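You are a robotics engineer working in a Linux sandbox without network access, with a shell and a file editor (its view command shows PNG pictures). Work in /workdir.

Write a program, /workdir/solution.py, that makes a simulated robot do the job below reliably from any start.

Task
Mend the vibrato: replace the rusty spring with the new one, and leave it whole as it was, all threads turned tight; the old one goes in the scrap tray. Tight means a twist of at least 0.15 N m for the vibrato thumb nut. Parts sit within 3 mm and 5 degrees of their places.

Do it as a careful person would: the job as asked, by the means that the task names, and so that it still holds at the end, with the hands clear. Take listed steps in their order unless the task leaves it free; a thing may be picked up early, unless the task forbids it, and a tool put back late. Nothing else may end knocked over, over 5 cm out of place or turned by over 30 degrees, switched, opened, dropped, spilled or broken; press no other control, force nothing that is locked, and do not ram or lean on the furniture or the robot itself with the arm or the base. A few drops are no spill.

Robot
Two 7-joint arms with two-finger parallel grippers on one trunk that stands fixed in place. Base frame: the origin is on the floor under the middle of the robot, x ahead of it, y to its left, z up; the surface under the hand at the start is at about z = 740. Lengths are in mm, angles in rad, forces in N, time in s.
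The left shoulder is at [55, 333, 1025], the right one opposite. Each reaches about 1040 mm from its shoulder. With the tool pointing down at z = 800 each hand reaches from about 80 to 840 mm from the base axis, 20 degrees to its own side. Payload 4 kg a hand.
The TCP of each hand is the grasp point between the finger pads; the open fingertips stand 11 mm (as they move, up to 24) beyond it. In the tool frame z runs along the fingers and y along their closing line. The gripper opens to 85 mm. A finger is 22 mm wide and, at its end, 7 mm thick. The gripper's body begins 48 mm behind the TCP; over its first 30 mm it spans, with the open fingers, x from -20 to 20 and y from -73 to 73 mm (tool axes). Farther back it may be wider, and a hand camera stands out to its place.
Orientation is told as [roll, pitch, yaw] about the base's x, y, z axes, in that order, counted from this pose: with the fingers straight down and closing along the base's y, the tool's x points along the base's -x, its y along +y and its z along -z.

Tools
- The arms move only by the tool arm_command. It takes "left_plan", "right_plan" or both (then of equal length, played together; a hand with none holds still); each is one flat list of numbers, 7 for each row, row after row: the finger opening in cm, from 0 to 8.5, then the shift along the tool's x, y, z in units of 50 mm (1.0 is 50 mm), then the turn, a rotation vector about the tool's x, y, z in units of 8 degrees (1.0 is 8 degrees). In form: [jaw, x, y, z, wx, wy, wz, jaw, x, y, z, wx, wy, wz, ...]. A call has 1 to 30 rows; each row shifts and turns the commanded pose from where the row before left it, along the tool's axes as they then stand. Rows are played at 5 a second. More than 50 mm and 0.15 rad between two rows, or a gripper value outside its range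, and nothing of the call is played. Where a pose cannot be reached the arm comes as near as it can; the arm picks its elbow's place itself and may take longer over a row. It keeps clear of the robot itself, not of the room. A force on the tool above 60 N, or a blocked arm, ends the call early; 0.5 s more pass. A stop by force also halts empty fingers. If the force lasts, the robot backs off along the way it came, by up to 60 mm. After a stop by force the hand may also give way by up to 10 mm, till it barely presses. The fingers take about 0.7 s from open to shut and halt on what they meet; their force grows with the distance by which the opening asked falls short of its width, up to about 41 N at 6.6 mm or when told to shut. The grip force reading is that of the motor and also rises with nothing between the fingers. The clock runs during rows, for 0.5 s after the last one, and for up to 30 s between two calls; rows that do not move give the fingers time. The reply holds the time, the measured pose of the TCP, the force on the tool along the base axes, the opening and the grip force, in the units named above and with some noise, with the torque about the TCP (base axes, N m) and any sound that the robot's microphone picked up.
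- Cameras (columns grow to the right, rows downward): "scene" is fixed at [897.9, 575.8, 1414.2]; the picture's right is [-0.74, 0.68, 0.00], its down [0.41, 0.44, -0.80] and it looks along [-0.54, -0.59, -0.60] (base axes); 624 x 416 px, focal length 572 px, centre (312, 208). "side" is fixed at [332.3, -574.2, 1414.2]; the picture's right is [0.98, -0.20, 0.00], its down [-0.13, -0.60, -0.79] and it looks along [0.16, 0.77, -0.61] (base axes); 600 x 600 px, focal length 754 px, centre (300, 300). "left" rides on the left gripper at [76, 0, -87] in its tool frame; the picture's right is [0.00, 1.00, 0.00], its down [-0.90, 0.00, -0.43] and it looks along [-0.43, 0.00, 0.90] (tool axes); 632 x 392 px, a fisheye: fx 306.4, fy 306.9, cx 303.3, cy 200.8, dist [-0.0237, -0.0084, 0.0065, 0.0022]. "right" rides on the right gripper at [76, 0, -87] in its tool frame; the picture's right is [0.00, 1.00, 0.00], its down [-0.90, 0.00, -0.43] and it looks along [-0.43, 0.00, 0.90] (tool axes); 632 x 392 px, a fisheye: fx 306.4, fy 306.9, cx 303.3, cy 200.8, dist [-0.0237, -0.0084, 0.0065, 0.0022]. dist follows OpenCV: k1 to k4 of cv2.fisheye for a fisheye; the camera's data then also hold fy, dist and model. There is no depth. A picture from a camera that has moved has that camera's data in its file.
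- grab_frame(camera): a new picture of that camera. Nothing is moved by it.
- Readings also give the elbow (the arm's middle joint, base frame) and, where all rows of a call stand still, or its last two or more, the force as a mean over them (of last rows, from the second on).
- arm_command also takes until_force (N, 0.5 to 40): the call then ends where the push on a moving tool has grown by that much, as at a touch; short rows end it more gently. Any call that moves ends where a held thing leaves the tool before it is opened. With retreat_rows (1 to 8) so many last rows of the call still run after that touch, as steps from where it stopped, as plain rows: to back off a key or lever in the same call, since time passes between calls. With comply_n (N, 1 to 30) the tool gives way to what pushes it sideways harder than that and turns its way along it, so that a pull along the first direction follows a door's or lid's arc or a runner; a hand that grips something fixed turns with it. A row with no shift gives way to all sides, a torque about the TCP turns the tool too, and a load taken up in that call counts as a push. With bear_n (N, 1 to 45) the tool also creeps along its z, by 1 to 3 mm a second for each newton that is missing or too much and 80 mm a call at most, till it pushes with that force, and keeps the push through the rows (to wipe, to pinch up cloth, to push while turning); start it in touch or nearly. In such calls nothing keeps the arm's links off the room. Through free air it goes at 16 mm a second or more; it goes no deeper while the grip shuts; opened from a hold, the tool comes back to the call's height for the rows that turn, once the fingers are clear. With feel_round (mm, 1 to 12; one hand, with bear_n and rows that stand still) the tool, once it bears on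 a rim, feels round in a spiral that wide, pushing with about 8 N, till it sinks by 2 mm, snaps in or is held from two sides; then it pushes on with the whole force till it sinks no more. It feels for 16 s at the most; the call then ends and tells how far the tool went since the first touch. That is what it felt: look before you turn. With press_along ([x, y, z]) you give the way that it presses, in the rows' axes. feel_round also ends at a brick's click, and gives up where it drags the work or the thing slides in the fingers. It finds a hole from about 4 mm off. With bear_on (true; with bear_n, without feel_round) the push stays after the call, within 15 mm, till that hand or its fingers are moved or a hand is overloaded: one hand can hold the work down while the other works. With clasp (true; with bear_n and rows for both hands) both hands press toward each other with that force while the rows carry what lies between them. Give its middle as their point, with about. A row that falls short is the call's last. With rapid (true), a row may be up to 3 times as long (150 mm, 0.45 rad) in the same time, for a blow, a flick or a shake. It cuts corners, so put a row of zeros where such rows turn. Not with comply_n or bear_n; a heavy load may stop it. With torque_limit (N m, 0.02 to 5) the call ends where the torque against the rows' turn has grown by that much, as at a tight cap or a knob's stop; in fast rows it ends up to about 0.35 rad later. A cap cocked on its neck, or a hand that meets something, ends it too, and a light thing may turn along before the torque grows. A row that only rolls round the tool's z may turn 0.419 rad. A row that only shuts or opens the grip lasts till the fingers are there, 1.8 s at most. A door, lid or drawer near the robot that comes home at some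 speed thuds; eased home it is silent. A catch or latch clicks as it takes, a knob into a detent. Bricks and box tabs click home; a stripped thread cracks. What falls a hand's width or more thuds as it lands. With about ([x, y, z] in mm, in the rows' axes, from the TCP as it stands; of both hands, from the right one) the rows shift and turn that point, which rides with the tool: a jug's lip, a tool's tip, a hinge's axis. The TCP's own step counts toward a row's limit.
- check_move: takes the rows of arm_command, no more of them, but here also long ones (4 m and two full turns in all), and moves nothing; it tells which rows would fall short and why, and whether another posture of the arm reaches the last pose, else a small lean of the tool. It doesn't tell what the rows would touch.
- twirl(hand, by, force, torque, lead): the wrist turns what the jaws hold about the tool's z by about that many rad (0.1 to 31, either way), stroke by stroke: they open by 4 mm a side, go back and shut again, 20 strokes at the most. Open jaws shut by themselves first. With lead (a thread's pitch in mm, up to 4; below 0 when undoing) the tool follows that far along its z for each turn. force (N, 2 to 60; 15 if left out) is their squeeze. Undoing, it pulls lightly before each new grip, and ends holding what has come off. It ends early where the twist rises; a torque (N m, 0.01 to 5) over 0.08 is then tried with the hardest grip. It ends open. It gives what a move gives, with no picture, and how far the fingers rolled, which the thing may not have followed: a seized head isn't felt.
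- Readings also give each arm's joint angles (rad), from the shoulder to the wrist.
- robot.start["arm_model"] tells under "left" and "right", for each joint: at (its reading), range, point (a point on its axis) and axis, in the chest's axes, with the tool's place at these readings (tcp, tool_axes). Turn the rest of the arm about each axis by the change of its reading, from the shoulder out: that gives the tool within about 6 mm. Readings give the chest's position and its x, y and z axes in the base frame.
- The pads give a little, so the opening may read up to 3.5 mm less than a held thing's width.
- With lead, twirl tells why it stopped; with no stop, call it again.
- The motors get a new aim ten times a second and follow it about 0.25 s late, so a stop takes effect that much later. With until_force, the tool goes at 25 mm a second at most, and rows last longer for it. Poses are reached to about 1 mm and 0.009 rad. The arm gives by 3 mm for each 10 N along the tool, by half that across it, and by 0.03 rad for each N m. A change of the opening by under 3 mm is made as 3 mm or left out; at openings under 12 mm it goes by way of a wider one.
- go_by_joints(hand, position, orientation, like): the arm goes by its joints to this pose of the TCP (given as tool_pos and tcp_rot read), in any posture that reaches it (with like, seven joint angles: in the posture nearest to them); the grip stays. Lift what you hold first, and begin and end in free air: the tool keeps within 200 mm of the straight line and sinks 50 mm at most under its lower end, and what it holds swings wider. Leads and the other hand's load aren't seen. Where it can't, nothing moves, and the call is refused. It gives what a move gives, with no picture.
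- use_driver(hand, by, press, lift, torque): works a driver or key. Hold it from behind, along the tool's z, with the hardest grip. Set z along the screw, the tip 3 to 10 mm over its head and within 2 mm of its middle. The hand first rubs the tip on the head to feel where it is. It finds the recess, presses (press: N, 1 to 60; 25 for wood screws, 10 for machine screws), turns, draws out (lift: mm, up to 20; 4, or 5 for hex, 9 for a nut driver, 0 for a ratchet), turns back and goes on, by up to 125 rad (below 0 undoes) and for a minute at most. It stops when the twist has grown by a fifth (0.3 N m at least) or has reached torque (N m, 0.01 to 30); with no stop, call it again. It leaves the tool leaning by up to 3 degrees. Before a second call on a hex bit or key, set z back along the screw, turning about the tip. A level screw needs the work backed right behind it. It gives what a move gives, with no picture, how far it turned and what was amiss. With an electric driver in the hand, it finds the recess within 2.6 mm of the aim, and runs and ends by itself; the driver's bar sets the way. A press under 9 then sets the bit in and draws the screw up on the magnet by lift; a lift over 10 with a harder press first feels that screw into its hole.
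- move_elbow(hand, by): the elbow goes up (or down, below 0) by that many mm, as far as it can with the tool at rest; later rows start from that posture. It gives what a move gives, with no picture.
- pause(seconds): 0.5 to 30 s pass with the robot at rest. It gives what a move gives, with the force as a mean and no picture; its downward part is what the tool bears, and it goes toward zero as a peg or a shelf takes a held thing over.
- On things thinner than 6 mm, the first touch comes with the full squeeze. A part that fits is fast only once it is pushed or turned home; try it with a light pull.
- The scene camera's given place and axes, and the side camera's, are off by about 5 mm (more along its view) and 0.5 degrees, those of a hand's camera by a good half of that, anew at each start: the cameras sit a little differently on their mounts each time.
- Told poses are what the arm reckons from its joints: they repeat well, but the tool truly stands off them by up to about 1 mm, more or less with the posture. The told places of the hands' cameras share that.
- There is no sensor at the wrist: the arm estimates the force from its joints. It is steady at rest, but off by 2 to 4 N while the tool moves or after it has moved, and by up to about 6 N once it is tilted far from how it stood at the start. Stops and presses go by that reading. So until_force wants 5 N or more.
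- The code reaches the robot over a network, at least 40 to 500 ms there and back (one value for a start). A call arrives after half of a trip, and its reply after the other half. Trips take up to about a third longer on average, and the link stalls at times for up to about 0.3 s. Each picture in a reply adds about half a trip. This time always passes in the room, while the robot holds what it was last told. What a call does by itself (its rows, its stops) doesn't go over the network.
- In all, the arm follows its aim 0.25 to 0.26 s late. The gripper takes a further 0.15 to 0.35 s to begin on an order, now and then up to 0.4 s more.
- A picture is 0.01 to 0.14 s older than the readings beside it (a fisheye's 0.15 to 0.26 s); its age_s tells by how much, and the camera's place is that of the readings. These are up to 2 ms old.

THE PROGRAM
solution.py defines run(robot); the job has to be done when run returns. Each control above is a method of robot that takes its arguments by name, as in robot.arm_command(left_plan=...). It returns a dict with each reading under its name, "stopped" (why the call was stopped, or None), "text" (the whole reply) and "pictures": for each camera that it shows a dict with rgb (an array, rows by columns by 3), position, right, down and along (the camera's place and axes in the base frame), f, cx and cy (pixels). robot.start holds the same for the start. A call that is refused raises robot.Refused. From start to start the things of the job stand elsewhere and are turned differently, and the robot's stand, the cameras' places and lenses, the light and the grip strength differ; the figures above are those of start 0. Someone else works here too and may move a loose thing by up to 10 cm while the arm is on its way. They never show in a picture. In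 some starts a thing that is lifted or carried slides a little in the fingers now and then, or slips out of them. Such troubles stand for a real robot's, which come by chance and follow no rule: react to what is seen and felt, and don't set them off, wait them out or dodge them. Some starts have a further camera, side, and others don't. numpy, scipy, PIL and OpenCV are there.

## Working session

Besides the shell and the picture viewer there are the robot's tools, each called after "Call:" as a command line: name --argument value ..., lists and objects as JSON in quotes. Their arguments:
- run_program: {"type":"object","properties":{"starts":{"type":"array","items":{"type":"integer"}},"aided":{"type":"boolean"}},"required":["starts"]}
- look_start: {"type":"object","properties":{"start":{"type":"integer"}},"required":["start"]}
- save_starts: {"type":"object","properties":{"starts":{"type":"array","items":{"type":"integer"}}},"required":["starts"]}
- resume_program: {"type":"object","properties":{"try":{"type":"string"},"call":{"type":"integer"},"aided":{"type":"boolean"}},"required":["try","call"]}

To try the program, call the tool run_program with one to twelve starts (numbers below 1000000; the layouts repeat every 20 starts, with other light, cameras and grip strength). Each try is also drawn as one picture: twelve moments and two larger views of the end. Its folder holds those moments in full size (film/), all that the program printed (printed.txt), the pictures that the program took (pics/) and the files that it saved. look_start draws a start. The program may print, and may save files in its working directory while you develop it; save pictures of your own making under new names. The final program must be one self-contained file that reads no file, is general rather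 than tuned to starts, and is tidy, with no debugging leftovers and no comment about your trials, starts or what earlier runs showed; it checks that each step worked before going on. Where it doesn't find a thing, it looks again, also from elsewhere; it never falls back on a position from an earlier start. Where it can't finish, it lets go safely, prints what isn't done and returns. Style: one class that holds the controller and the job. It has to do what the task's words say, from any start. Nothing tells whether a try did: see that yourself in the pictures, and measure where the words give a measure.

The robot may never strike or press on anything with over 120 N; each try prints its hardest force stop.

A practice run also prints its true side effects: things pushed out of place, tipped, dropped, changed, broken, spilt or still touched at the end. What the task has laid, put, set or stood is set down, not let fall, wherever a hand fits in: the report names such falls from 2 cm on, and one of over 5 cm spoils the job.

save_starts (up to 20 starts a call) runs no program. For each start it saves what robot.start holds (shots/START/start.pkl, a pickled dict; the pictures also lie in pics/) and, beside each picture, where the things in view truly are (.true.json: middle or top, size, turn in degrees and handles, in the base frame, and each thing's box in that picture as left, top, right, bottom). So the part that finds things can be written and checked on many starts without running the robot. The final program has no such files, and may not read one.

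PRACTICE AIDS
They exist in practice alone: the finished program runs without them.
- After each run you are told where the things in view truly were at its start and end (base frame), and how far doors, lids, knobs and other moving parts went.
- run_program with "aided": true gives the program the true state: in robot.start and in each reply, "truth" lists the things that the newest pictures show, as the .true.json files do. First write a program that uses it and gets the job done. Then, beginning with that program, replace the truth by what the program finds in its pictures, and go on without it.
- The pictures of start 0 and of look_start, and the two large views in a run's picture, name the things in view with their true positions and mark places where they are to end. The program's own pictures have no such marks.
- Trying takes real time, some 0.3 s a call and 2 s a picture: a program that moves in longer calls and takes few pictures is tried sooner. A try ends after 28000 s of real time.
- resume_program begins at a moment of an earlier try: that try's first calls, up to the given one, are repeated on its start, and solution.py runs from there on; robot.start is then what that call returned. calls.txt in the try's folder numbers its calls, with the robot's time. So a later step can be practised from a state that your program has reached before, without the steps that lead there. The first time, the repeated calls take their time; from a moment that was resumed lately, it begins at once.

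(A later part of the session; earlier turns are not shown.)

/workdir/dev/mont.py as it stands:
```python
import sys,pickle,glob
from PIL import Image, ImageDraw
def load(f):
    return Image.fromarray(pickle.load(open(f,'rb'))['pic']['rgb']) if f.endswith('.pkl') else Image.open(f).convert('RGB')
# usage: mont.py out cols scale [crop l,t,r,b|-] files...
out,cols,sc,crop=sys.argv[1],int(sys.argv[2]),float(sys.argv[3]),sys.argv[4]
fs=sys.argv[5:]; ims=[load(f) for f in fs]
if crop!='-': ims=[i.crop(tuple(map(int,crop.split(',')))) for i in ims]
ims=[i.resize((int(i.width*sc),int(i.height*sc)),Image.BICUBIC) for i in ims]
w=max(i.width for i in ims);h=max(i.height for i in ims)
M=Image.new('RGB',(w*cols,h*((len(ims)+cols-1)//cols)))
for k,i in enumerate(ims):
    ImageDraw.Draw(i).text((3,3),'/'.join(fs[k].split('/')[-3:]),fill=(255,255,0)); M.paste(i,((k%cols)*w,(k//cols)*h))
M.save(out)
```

Call:
run_program --starts '[0]' --aided true

```text
start 0: the program ran to its end; ended at 229 s after 137 calls; force stops 0; side effects: none; picture: runs/005_start0/film.png
truly, at the start (base frame, mm): spring middle [482.0, -58.0, 766.0], turned 78.0 degrees; spring cap middle [420.0, 155.0, 818.0], turned -90.0 degrees; vibrato handle middle [420.0, 203.0, 824.0], turned -90.0 degrees; vibrato thumb nut middle [420.0, 155.0, 833.0], turned -90.0 degrees; rusty spring middle [420.0, 155.0, 802.0], turned -90.0 degrees; scrap tray top [351.0, -50.0, 757.0], turned -90.0 degrees; vibrato leaflet middle [735.0, 41.0, 873.0], turned -84.0 degrees; red scrap dish middle [351.0, -50.0, 766.0], turned -90.0 degrees; spring vibrato middle [446.0, 160.0, 793.0], turned -90.0 degrees; vibrato work board middle [426.0, 185.0, 750.0], turned -90.0 degrees
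truly, at the end (base frame, mm): spring middle [482.0, -58.0, 766.0], turned 78.0 degrees; spring cap middle [550.0, 197.0, 756.0], turned -91.0 degrees; vibrato handle middle [324.0, 203.0, 756.0], turned -90.0 degrees; vibrato thumb nut middle [544.0, 116.0, 759.0], turned 157.0 degrees; rusty spring middle [351.0, -49.0, 770.0], turned -91.0 degrees; scrap tray top [351.0, -50.0, 757.0], turned -90.0 degrees; spring vibrato middle [445.0, 161.0, 793.0], turned -91.0 degrees; vibrato work board middle [426.0, 185.0, 750.0], turned -90.0 degrees; red scrap dish middle [351.0, -50.0, 766.0], turned -90.0 degrees; flannel middle [715.0, 483.0, 760.0], its own corners [[710.0, 586.0, 741.0], [649.0, 476.0, 742.0], [720.0, 359.0, 754.0], [785.0, 580.0, 741.0]], 30% lying open; vibrato leaflet middle [735.0, 41.0, 873.0], turned -84.0 degrees
M [-0.34, -0.04, -0.09] w 28.1 40.0 q7 -2.381  []
go r t 203.0 [549.6, 195.8, 777.4] [550. 195. 770.] [-0.004, 0.0, 1.575] F [-0.2, 0.1, 1.3] M [-0.14, 0.01, 0.23] w 28.1 40.0 q7 -2.382 stopped in row 10 (right hand): the force on the tool changed by as much as was asked; the []
grip r t 204.3 [549.7, 195.8, 777.4]  [-0.004, -0.002, 1.575] F [0.1, 0.3, 0.7] M [-0.12, 0.03, 0.24] w 41.4 0.1 q7 -2.381  []
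go r t 206.1 [549.1, 195.1, 879.8] [550. 195. 880.] [-0.005, -0.002, 1.572] F [-0.1, 0.9, 0.0] M [-0.33, -0.1, 0.14] w 41.4 0.0 q7 -2.386  []
    TRUTH spring cap [550.0, 197.0, 756.0] -91.0 0 [753.0, 759.0]
go r t 208.6 [419.4, 154.9, 880.3] [420. 155. 880.] [-0.004, 0.0, 1.572] F [0.0, 0.0, 0.5] M [-0.11, 0.06, 0.24] w 37.6 0.1 q7 -2.426  []
go r t 210.2 [419.4, 155.1, 821.6] [420.  155.  821.6] [-0.002, 0.0, 1.574] F [0.3, 1.2, 0.0] M [-0.3, -0.05, 0.31] w 37.6 0.0 q7 -2.416  []
grip r t 212.0 [419.5, 155.4, 821.7]  [-0.002, 0.0, 1.574] F [0.2, 1.3, -0.1] M [-0.3, -0.05, 0.3] w 23.9 39.8 q7 -2.416  []
go r t 214.8 [419.3, 155.4, 884.7] [420. 155. 885.] [-0.002, 0.0, 1.574] F [0.2, 1.5, -0.7] M [-0.29, -0.1, -0.06] w 23.9 40.1 q7 -2.423  []
    TRUTH rusty spring [419.0, 156.0, 865.0] -91.0 0 [852.0, 878.0]
go r t 217.3 [350.5, -50.5, 884.7] [351. -50. 885.] [-0.002, 0.0, 1.572] F [0.2, 0.7, -0.2] M [-0.13, 0.12, 0.07] w 23.9 39.9 q7 -2.234  []
go r t 218.7 [350.7, -49.7, 799.4] [351. -50. 800.] [-0.002, 0.0, 1.572] F [-0.3, 0.3, -1.2] M [-0.23, -0.04, 0.17] w 23.9 39.7 q7 -2.21  []
go r t 220.8 [351.1, -49.7, 789.8] [351. -50. 780.] [-0.002, 0.0, 1.574] F [-0.7, 0.2, -0.4] M [-0.27, -0.05, 0.16] w 23.9 40.6 q7 -2.204 stopped in row 7 (right hand): the force on the tool changed by as much as was asked; the  []
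grip r t 222.1 [351.1, -49.7, 789.8]  [-0.002, 0.0, 1.574] F [-0.5, 0.4, -0.6] M [-0.28, -0.05, 0.16] w 35.7 0.1 q7 -2.204  []
go r t 223.6 [351.1, -49.6, 879.6] [351. -50. 880.] [-0.002, 0.0, 1.574] F [-0.2, 0.3, -0.4] M [-0.1, -0.1, 0.04] w 35.7 0.1 q7 -2.238  []
    TRUTH rusty spring [351.0, -49.0, 770.0] -91.0 0 [757.0, 783.0]
go r t 225.8 [419.6, 155.8, 880.2] [420. 155. 880.] [-0.002, 0.002, 1.574] F [0.3, -0.5, 0.0] M [-0.05, 0.04, 0.29] w 35.7 0.1 q7 -2.412  []
go r t 227.7 [419.4, 231.4, 858.8] [420. 231. 860.] [-0.002, 0.002, 1.572] F [-0.2, 0.5, 0.4] M [-0.17, -0.04, 0.21] w 35.7 0.2 q7 -2.498  []
go r t 228.8 [419.0, 230.6, 879.3] [420. 231. 880.] [-0.002, 0.002, 1.572] F [-0.1, 0.2, 0.0] M [-0.06, -0.06, 0.26] w 35.7 0.0 q7 -2.501  []
```

```bash
cd /workdir; d=$(ls -d runs/* | tail -1); echo $d; cut -c1-300 $d/printed.txt | sed 's/, /,/g'
```

```text
runs/005_start0
go l t 3.1 [419.8,455.2,1000.1] [ 420.  455. 1000.] [0.002,0.002,1.572] F [2.1,-0.3,-0.2] M [0.06,0.34,-0.03] w 0.0 32.2 q7 1.414  []
go r t 5.3 [440.0,155.5,959.7] [440. 155. 960.] [-0.002,0.0,0.0] F [0.1,0.9,-0.6] M [-0.26,-0.11,0.16] w 85.1 0.1 q7 2.07  []
go r t 8.9 [419.9,135.7,960.3] [420. 135. 960.] [0.0,-0.002,-1.571] F [0.7,1.1,0.2] M [-0.25,0.13,0.08] w 85.1 0.0 q7 0.625  []
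go r t 12.5 [399.7,155.5,960.4] [400. 155. 960.] [-0.005,-0.002,-3.142] F [-0.4,-0.1,-0.7] M [-0.18,-0.14,0.13] w 85.1 0.0 q7 -0.848  []
go r t 16.1 [419.8,175.8,960.5] [420. 175. 960.] [0.0,0.0,1.571] F [-0.1,-0.1,-0.9] M [-0.15,-0.25,-0.05] w 85.1 0.0 q7 -2.293  []
go l t 18.9 [420.5,356.1,875.0] [420.  355.7 875.3] [-0.003,1.134,1.567] F [1.2,1.7,-2.3] M [-0.4,-0.02,-0.08] w 0.0 32.7 q7 1.791  []
go l t 20.0 [420.0,335.7,804.7] [420.  335.7 805.3] [-0.002,1.136,1.567] F [1.2,1.5,-0.4] M [-0.11,0.0,-0.12] w 0.0 33.1 q7 1.843  []
go l t 21.1 [420.1,305.6,805.2] [420.  305.7 805.3] [-0.001,1.131,1.567] F [1.0,3.0,-1.9] M [-0.33,0.02,-0.2] w 0.0 33.1 q7 1.815  []
go l t 24.6 [420.4,305.9,818.6] [420.  305.7 820.3] [-0.003,1.131,1.567] F [0.9,1.3,-5.7] M [-0.18,-0.01,-0.13] w 0.0 30.1 q7 1.801 stopped in row 10 (left hand): the force on the tool changed by as much as was asked; the  []
go l t 25.9 [420.4,306.0,818.0] [420.  305.7 818.1] [-0.001,1.131,1.567] F [1.7,0.6,-5.7] M [-0.15,0.05,-0.19] w 0.0 31.3 q7 1.801  []
go r t 28.1 [420.0,155.8,890.3] [420. 155. 890.] [0.0,0.002,1.571] F [-0.3,0.1,0.1] M [-0.17,0.01,0.17] w 35.7 0.0 q7 -2.225  []
go r t 29.2 [419.8,155.9,852.4] [420.  155.  852.5] [0.0,0.002,1.571] F [-0.2,0.1,0.4] M [-0.14,-0.02,0.09] w 35.7 0.1 q7 -2.21  []
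grip r t 31.2 [420.0,155.9,852.8]  [0.0,0.002,1.571] F [-0.4,-0.1,0.3] M [-0.13,-0.06,0.06] w 22.0 23.7 q7 -2.21  []
go r t 36.0 [421.1,154.6,852.7] [420.  155.  853.2] [-0.002,-0.005,0.0] F [0.4,0.1,-3.1] M [-0.4,-0.07,0.08] w 22.0 22.9 q7 1.682  []
go r t 37.3 [419.5,155.8,854.2] [420.  155.  855.8] [-0.006,-0.002,0.0] F [1.6,0.2,-6.8] M [-0.42,0.1,0.06] w 22.0 23.5 q7 1.684  []
go r t 38.2 [419.2,156.1,853.4] [420.  155.  853.2] [-0.004,-0.004,0.0] F [-0.6,-0.1,-4.3] M [-0.35,0.02,0.08] w 22.0 23.8 q7 1.681  []
grip r t 39.5 [420.2,155.4,854.8]  [-0.004,-0.004,-0.001] F [-1.1,0.6,-0.3] M [-0.3,-0.23,0.06] w 31.9 0.0 q7 1.682  []
go r t 44.1 [419.8,155.5,853.8] [420.  155.  853.2] [-0.004,0.0,1.569] F [-0.1,0.6,-0.1] M [-0.14,0.01,0.12] w 31.9 0.1 q7 -2.002  []
grip r t 45.6 [417.5,156.3,854.1]  [0.007,0.0,1.578] F [-3.1,0.2,0.8] M [-0.09,-0.09,0.17] w 22.0 23.7 q7 -1.997  []
go r t 50.1 [419.7,155.1,854.4] [420. 155. 854.] [0.0,0.003,0.009] F [-3.5,-1.5,-3.3] M [-0.19,0.05,-0.01] w 22.0 23.6 q7 1.674  []
go r t 51.4 [420.2,154.9,854.8] [420.  155.  856.5] [0.002,0.002,0.002] F [0.5,0.1,-7.7] M [-0.16,-0.02,-0.06] w 22.0 23.3 q7 1.667  []
go r t 52.3 [418.6,155.3,854.4] [420. 155. 854.] [0.003,0.002,0.003] F [-2.6,-0.7,-4.8] M [-0.13,-0.1,0.0] w 22.0 23.2 q7 1.665  []
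grip r t 54.1 [418.5,155.4,854.5]  [0.003,0.002,0.002] F [-0.7,0.7,-0.8] M [-0.09,-0.12,0.0] w 31.9 0.1 q7 1.663  []
go r t 58.7 [420.1,155.8,855.9] [420. 155. 854.] [-0.003,-0.004,1.566] F [-0.1,0.4,-0.5] M [-0.19,0.02,0.1] w 31.9 0.0 q7 -1.988  []
grip r t 60.2 [418.6,155.8,855.6]  [0.0,-0.002,1.571] F [-2.8,0.6,1.6] M [-0.35,-0.06,0.11] w 22.0 23.5 q7 -1.986  []
go r t 64.9 [419.1,155.7,856.0] [420.  155.  854.8] [0.0,-0.003,0.009] F [-2.3,-0.7,-3.3] M [-0.31,0.13,0.15] w 22.0 23.2 q7 1.714  []
go r t 66.2 [419.5,155.4,856.4] [420.  155.  857.2] [0.0,-0.003,0.002] F [0.3,0.9,-7.1] M [-0.17,0.05,0.18] w 22.0 23.1 q7 1.709  []
go r t 67.1 [419.0,155.3,856.0] [420.  155.  854.8] [0.0,-0.003,0.002] F [-1.3,-0.5,-3.6] M [-0.27,0.03,0.22] w 22.0 22.9 q7 1.707  []
grip r t 68.3 [419.5,155.4,856.8]  [0.0,-0.005,0.002] F [0.2,0.2,-0.1] M [-0.21,-0.03,0.2] w 31.9 0.1 q7 1.709  []
go r t 73.0 [420.0,155.4,856.8] [420.  155.  854.8] [-0.004,-0.004,1.568] F [0.8,1.0,0.1] M [-0.29,0.02,0.07] w 31.9 0.1 q7 -1.998  []
grip r t 74.8 [419.0,155.8,856.4]  [0.0,-0.002,1.573] F [-2.6,0.4,0.4] M [-0.37,0.03,0.12] w 22.0 23.7 q7 -1.998  []
go r t 79.3 [419.6,155.1,857.2] [420.  155.  855.5] [-0.002,0.0,0.009] F [-3.0,-0.8,-2.6] M [-0.38,0.02,0.06] w 21.7 22.0 q7 1.674  []
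go r t 80.6 [420.2,155.7,857.8] [420. 155. 858.] [-0.004,-0.002,0.002] F [-2.0,-1.3,-5.5] M [-0.22,-0.21,0.05] w 21.7 22.5 q7 1.67  []
go r t 81.5 [419.4,155.6,856.8] [420.  155.  855.5] [-0.002,-0.002,0.004] F [-2.5,-0.7,-4.2] M [-0.32,-0.11,0.04] w 21.7 22.5 q7 1.669  []
grip r t 83.2 [419.4,155.7,857.0]  [0.0,-0.004,0.002] F [-1.0,0.4,0.1] M [-0.19,-0.16,-0.02] w 31.5 0.1 q7 1.667  []
go r t 88.1 [419.9,155.8,857.3] [420.  155.  855.5] [-0.004,0.003,1.572] F [-0.4,0.9,-0.3] M [-0.17,-0.05,0.05] w 31.5 0.1 q7 -1.99  []
grip r t 89.4 [419.2,155.6,858.0]  [-0.002,0.002,1.576] F [-2.0,1.5,-0.7] M [-0.01,0.0,0.05] w 21.7 19.0 q7 -1.988  []
go r t 94.1 [419.4,155.1,858.1] [420.  155.  856.2] [-0.002,0.002,0.007] F [-2.6,-0.4,-0.6] M [-0.24,0.05,0.16] w 20.5 17.0 q7 1.721  []
go r t 95.4 [419.8,155.2,858.6] [420.  155.  858.8] [-0.002,0.002,0.002] F [-0.9,-1.9,-3.4] M [-0.19,0.04,0.21] w 20.5 17.0 q7 1.721  []
go r t 96.3 [419.2,155.3,858.1] [420.  155.  856.2] [-0.002,-0.002,0.002] F [-1.4,-1.5,-1.8] M [-0.31,-0.02,0.29] w 20.5 17.1 q7 1.716  []
grip r t 97.7 [419.5,155.8,859.2]  [0.0,-0.002,0.002] F [0.0,0.8,0.2] M [-0.29,-0.04,0.32] w 31.9 0.0 q7 1.717  []
go r t 102.4 [419.6,155.8,859.2] [420.  155.  856.2] [0.0,-0.002,1.572] F [-0.9,0.6,0.1] M [-0.39,-0.12,0.19] w 31.9 0.1 q7 -1.998  []
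grip r t 103.9 [419.5,155.6,859.1]  [0.0,-0.002,1.574] F [-0.9,0.3,0.3] M [-0.33,-0.12,0.18] w 20.5 19.2 q7 -1.997  []
go r t 108.6 [419.9,155.3,859.6] [420. 155. 857.] [0.002,-0.003,0.002] F [1.2,1.6,-3.2] M [-0.28,0.1,0.19] w 20.5 19.4 q7 1.679  []
go r t 109.9 [420.3,155.3,859.9] [420.  155.  859.5] [0.0,-0.002,0.002] F [1.8,1.4,-7.5] M [-0.3,0.23,0.21] w 20.5 19.8 q7 1.682  []
go r t 110.8 [419.9,155.4,859.5] [420. 155. 857.] [0.0,-0.003,0.002] F [0.4,-2.2,-3.2] M [-0.18,0.08,0.22] w 20.5 19.5 q7 1.679  []
grip r t 112.5 [419.8,155.9,860.4]  [0.0,-0.003,0.002] F [0.2,-0.2,-0.4] M [-0.04,0.0,0.09] w 31.5 0.1 q7 1.679  []
go r t 117.0 [419.6,155.8,860.3] [420. 155. 857.] [-0.003,-0.004,1.565] F [0.0,1.3,0.7] M [-0.29,0.03,0.14] w 31.5 0.0 q7 -1.957  []
grip r t 118.3 [419.4,155.7,859.6]  [-0.001,-0.002,1.569] F [0.8,1.5,0.0] M [-0.32,0.21,0.18] w 20.5 20.2 q7 -1.955  []
go r t 122.9 [420.0,155.2,860.3] [420.  155.  857.8] [-0.002,-0.002,0.003] F [0.2,-0.4,-3.4] M [-0.01,0.27,0.06] w 20.5 19.8 q7 1.682  []
go r t 124.2 [420.0,155.5,860.8] [420.  155.  860.2] [-0.004,-0.002,-0.002] F [2.0,-0.8,-7.1] M [0.02,0.25,0.03] w 20.5 19.6 q7 1.681  []
    TRUTH vibrato thumb nut [419.0,156.0,839.0] -23.0 0 [833.0,845.0]
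    TRUTH vibrato handle [419.0,204.0,826.0] -90.0 1 [821.0,830.0]
go r t 125.4 [418.9,155.6,860.4] [420.  155.  857.8] [-0.004,-0.003,0.0] F [-0.9,-1.4,-2.6] M [-0.02,0.15,0.09] w 20.5 19.6 q7 1.677  []
grip r t 126.7 [419.7,155.5,861.8]  [-0.004,-0.003,0.0] F [0.9,1.1,1.1] M [-0.23,0.18,0.06] w 31.5 0.1 q7 1.681  []
go r t 131.3 [419.8,156.1,861.4] [420.  155.  857.8] [-0.003,-0.002,1.572] F [0.1,1.3,-1.1] M [-0.38,0.11,0.2] w 31.5 0.0 q7 -1.953  []
grip r t 133.5 [418.3,156.0,861.0]  [0.002,0.0,1.572] F [-3.2,-0.3,-1.6] M [-0.24,0.03,0.13] w 20.5 20.0 q7 -1.957  []
go r t 138.1 [419.4,155.7,861.6] [420.  155.  858.5] [-0.002,0.0,0.002] F [-2.3,-1.4,-3.0] M [-0.44,0.25,0.02] w 20.5 19.9 q7 1.682  []
go r t 139.4 [420.1,155.6,862.3] [420. 155. 861.] [-0.002,0.0,0.0] F [1.0,0.8,-7.7] M [-0.39,0.2,0.05] w 20.5 19.6 q7 1.684  []
    TRUTH vibrato thumb nut [419.0,156.0,840.0] -113.0 1 [834.0,846.0]
    TRUTH vibrato handle [419.0,203.0,826.0] -90.0 1 [822.0,831.0]
go r t 140.6 [419.2,155.3,861.6] [420.  155.  858.5] [-0.002,0.0,0.0] F [-1.6,-1.0,-4.4] M [-0.32,0.17,0.07] w 20.5 19.4 q7 1.681  []
grip r t 141.9 [420.1,155.4,862.5]  [-0.002,0.0,0.0] F [-0.4,0.3,1.3] M [-0.33,0.0,0.22] w 31.5 0.1 q7 1.684  []
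go r t 146.5 [419.7,156.3,862.9] [420.  155.  858.5] [-0.005,-0.002,1.567] F [-0.9,0.5,-0.7] M [-0.15,-0.27,0.24] w 31.5 0.1 q7 -1.974  []
grip r t 148.4 [418.4,156.2,862.3]  [-0.002,-0.002,1.573] F [-1.4,1.7,0.9] M [-0.15,-0.07,0.19] w 20.5 19.5 q7 -1.97  []
go r t 153.1 [419.9,155.4,863.5] [420.  155.  859.2] [-0.002,-0.005,0.005] F [-0.3,0.2,-0.6] M [-0.17,-0.02,0.03] w 20.5 19.6 q7 1.716  []
go r t 154.3 [419.9,155.5,866.1] [420.  155.  861.8] [-0.002,-0.005,0.002] F [0.0,0.2,-0.9] M [-0.13,0.05,-0.1] w 20.5 19.5 q7 1.716  []
    TRUTH vibrato thumb nut [419.0,156.0,843.0] 157.0 0 [837.0,849.0]
    TRUTH vibrato handle [419.0,203.0,826.0] -90.0 1 [821.0,830.0]
go r t 155.7 [419.4,156.1,894.2] [420. 155. 890.] [-0.002,0.0,0.002] F [0.1,-0.3,-0.4] M [-0.07,0.04,0.12] w 20.5 19.2 q7 1.742  []
    TRUTH vibrato thumb nut [418.0,157.0,871.0] 157.0 1 [865.0,877.0]
    TRUTH vibrato handle [419.0,203.0,826.0] -90.0 1 [821.0,830.0]
go r t 157.6 [545.0,115.7,894.3] [545. 115. 890.] [-0.002,0.003,0.002] F [-0.6,0.9,-0.6] M [-0.35,-0.1,0.17] w 20.5 20.0 q7 2.07  []
go r t 158.9 [545.4,116.4,794.8] [545. 115. 790.] [-0.002,-0.002,0.002] F [-0.3,1.1,0.0] M [-0.33,-0.02,0.0] w 20.5 20.2 q7 1.998  []
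go r t 161.4 [545.3,115.6,782.2] [545. 115. 770.] [-0.002,0.0,0.002] F [0.4,0.8,1.2] M [-0.1,0.14,0.13] w 20.5 19.8 q7 1.995 stopped in row 8 (right hand): the force on the tool changed by as much as was asked; the  []
grip r t 162.7 [545.3,115.6,782.1]  [-0.002,0.0,0.002] F [0.1,0.5,1.1] M [-0.07,0.1,0.12] w 39.5 0.1 q7 1.995  []
go r t 164.2 [544.2,115.7,890.1] [545. 115. 890.] [-0.002,0.0,0.002] F [-0.7,1.3,0.3] M [-0.28,-0.01,0.03] w 39.5 0.1 q7 2.065  []
    TRUTH vibrato thumb nut [544.0,116.0,759.0] 157.0 0 [753.0,765.0]
go r t 172.9 [419.7,190.7,890.1] [420. 190. 890.] [0.002,-0.001,1.574] F [1.8,0.2,-0.2] M [-0.02,0.17,0.05] w 27.7 0.2 q7 -2.58  []
go r t 174.3 [419.6,190.3,845.0] [420. 190. 846.] [0.002,0.0,1.574] F [-0.1,0.3,1.0] M [-0.07,-0.04,0.12] w 27.7 0.2 q7 -2.597  []
grip r t 176.1 [419.4,190.8,846.0]  [0.002,-0.001,1.574] F [-1.2,0.6,0.2] M [-0.1,-0.15,0.09] w 14.8 40.7 q7 -2.597  []
go r t 178.2 [419.7,190.0,866.1] [420. 190. 866.] [0.0,-0.001,1.574] F [-0.6,0.6,-0.9] M [-0.27,0.0,-0.07] w 14.8 41.2 q7 -2.592  []
    TRUTH vibrato handle [419.0,203.0,845.0] -90.0 1 [841.0,850.0]
    TRUTH spring cap [419.0,156.0,818.0] -91.0 0 [815.0,821.0]
go r t 179.7 [419.7,190.2,879.3] [420. 190. 880.] [0.002,0.0,1.574] F [0.3,0.9,-1.3] M [-0.16,0.05,-0.03] w 14.8 41.1 q7 -2.59  []
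go r t 181.2 [324.4,189.9,880.0] [325. 190. 880.] [0.002,0.0,1.574] F [-0.7,0.5,-0.4] M [-0.18,-0.11,0.14] w 14.8 40.9 q7 -2.728  []
go r t 182.7 [324.7,190.0,790.0] [325. 190. 790.] [0.0,-0.001,1.574] F [0.6,-0.2,-1.4] M [-0.02,-0.09,0.05] w 14.8 40.5 q7 -2.751  []
go r t 185.3 [324.2,190.5,777.0] [325. 190. 770.] [0.002,0.005,1.574] F [0.4,0.9,-0.4] M [-0.19,0.0,0.04] w 14.8 40.9 q7 -2.752 stopped in row 9 (right hand): the force on the tool changed by as much as was asked; the  []
grip r t 186.6 [324.1,190.4,777.1]  [-0.002,0.002,1.574] F [-1.0,0.4,0.3] M [-0.08,-0.25,0.0] w 27.7 0.0 q7 -2.754  []
go r t 188.1 [323.9,190.4,880.5] [325. 190. 880.] [-0.004,0.002,1.574] F [0.2,0.3,0.5] M [-0.21,0.0,0.19] w 27.7 0.0 q7 -2.73  []
    TRUTH vibrato handle [324.0,203.0,756.0] -90.0 0 [753.0,759.0]
go r t 189.9 [419.7,154.8,879.7] [420. 155. 880.] [-0.002,0.002,1.573] F [0.4,-0.4,-0.3] M [-0.11,-0.09,0.1] w 42.6 0.0 q7 -2.567  []
go r t 191.3 [419.5,155.1,838.9] [420.  155.  839.3] [-0.002,0.002,1.574] F [1.3,0.2,0.9] M [-0.11,0.17,0.1] w 42.6 0.0 q7 -2.569  []
grip r t 193.2 [419.6,155.1,839.4]  [-0.002,0.002,1.574] F [1.2,0.2,0.6] M [-0.13,0.17,0.11] w 28.1 40.5 q7 -2.569  []
go r t 195.8 [419.6,155.2,880.1] [420. 155. 880.] [-0.004,0.0,1.574] F [0.2,0.8,-0.4] M [-0.34,0.13,-0.01] w 28.1 40.4 q7 -2.562  []
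    TRUTH spring cap [419.0,156.0,858.0] -91.0 0 [855.0,861.0]
go r t 198.8 [549.2,194.9,879.6] [550. 195. 880.] [-0.004,-0.002,1.574] F [0.0,-0.1,0.0] M [-0.04,-0.09,0.15] w 28.1 39.7 q7 -2.389  []
go r t 200.3 [550.4,196.6,792.0] [550. 195. 790.] [-0.007,-0.005,1.574] F [0.2,0.7,2.6] M [-0.34,-0.04,-0.09] w 28.1 40.0 q7 -2.381  []
go r t 203.0 [549.6,195.8,777.4] [550. 195. 770.] [-0.004,0.0,1.575] F [-0.2,0.1,1.3] M [-0.14,0.01,0.23] w 28.1 40.0 q7 -2.382 stopped in row 10 (right hand): the force on the tool changed by as much as was asked; the []
grip r t 204.3 [549.7,195.8,777.4]  [-0.004,-0.002,1.575] F [0.1,0.3,0.7] M [-0.12,0.03,0.24] w 41.4 0.1 q7 -2.381  []
go r t 206.1 [549.1,195.1,879.8] [550. 195. 880.] [-0.005,-0.002,1.572] F [-0.1,0.9,0.0] M [-0.33,-0.1,0.14] w 41.4 0.0 q7 -2.386  []
    TRUTH spring cap [550.0,197.0,756.0] -91.0 0 [753.0,759.0]
go r t 208.6 [419.4,154.9,880.3] [420. 155. 880.] [-0.004,0.0,1.572] F [0.0,0.0,0.5] M [-0.11,0.06,0.24] w 37.6 0.1 q7 -2.426  []
go r t 210.2 [419.4,155.1,821.6] [420.  155.  821.6] [-0.002,0.0,1.574] F [0.3,1.2,0.0] M [-0.3,-0.05,0.31] w 37.6 0.0 q7 -2.416  []
grip r t 212.0 [419.5,155.4,821.7]  [-0.002,0.0,1.574] F [0.2,1.3,-0.1] M [-0.3,-0.05,0.3] w 23.9 39.8 q7 -2.416  []
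go r t 214.8 [419.3,155.4,884.7] [420. 155. 885.] [-0.002,0.0,1.574] F [0.2,1.5,-0.7] M [-0.29,-0.1,-0.06] w 23.9 40.1 q7 -2.423  []
    TRUTH rusty spring [419.0,156.0,865.0] -91.0 0 [852.0,878.0]
go r t 217.3 [350.5,-50.5,884.7] [351. -50. 885.] [-0.002,0.0,1.572] F [0.2,0.7,-0.2] M [-0.13,0.12,0.07] w 23.9 39.9 q7 -2.234  []
go r t 218.7 [350.7,-49.7,799.4] [351. -50. 800.] [-0.002,0.0,1.572] F [-0.3,0.3,-1.2] M [-0.23,-0.04,0.17] w 23.9 39.7 q7 -2.21  []
go r t 220.8 [351.1,-49.7,789.8] [351. -50. 780.] [-0.002,0.0,1.574] F [-0.7,0.2,-0.4] M [-0.27,-0.05,0.16] w 23.9 40.6 q7 -2.204 stopped in row 7 (right hand): the force on the tool changed by as much as was asked; the  []
grip r t 222.1 [351.1,-49.7,789.8]  [-0.002,0.0,1.574] F [-0.5,0.4,-0.6] M [-0.28,-0.05,0.16] w 35.7 0.1 q7 -2.204  []
go r t 223.6 [351.1,-49.6,879.6] [351. -50. 880.] [-0.002,0.0,1.574] F [-0.2,0.3,-0.4] M [-0.1,-0.1,0.04] w 35.7 0.1 q7 -2.238  []
    TRUTH rusty spring [351.0,-49.0,770.0] -91.0 0 [757.0,783.0]
go r t 225.8 [419.6,155.8,880.2] [420. 155. 880.] [-0.002,0.002,1.574] F [0.3,-0.5,0.0] M [-0.05,0.04,0.29] w 35.7 0.1 q7 -2.412  []
go r t 227.7 [419.4,231.4,858.8] [420. 231. 860.] [-0.002,0.002,1.572] F [-0.2,0.5,0.4] M [-0.17,-0.04,0.21] w 35.7 0.2 q7 -2.498  []
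go r t 228.8 [419.0,230.6,879.3] [420. 231. 880.] [-0.002,0.002,1.572] F [-0.1,0.2,0.0] M [-0.06,-0.06,0.26] w 35.7 0.0 q7 -2.501  []
```

```bash
cd /workdir; d=runs/005_start0; python3 dev/mont.py /tmp/a.png 3 1 - $d/{v0,v1,v2,v3,l0,l1,n0,m0,l2,m1,h0,h1}.pkl;  python3 dev/mont.py /tmp/b.png 3 1 - $d/{h2,h3,l3,h4,h5,c0,c1,c2,l4,c3,c4,o0}.pkl; python3 dev/mont.py /tmp/c.png 3 1 - $d/{o1,o2,l5,o3,o4,e0,l6,e1,s0}.pkl
```

```text
(no output)
```

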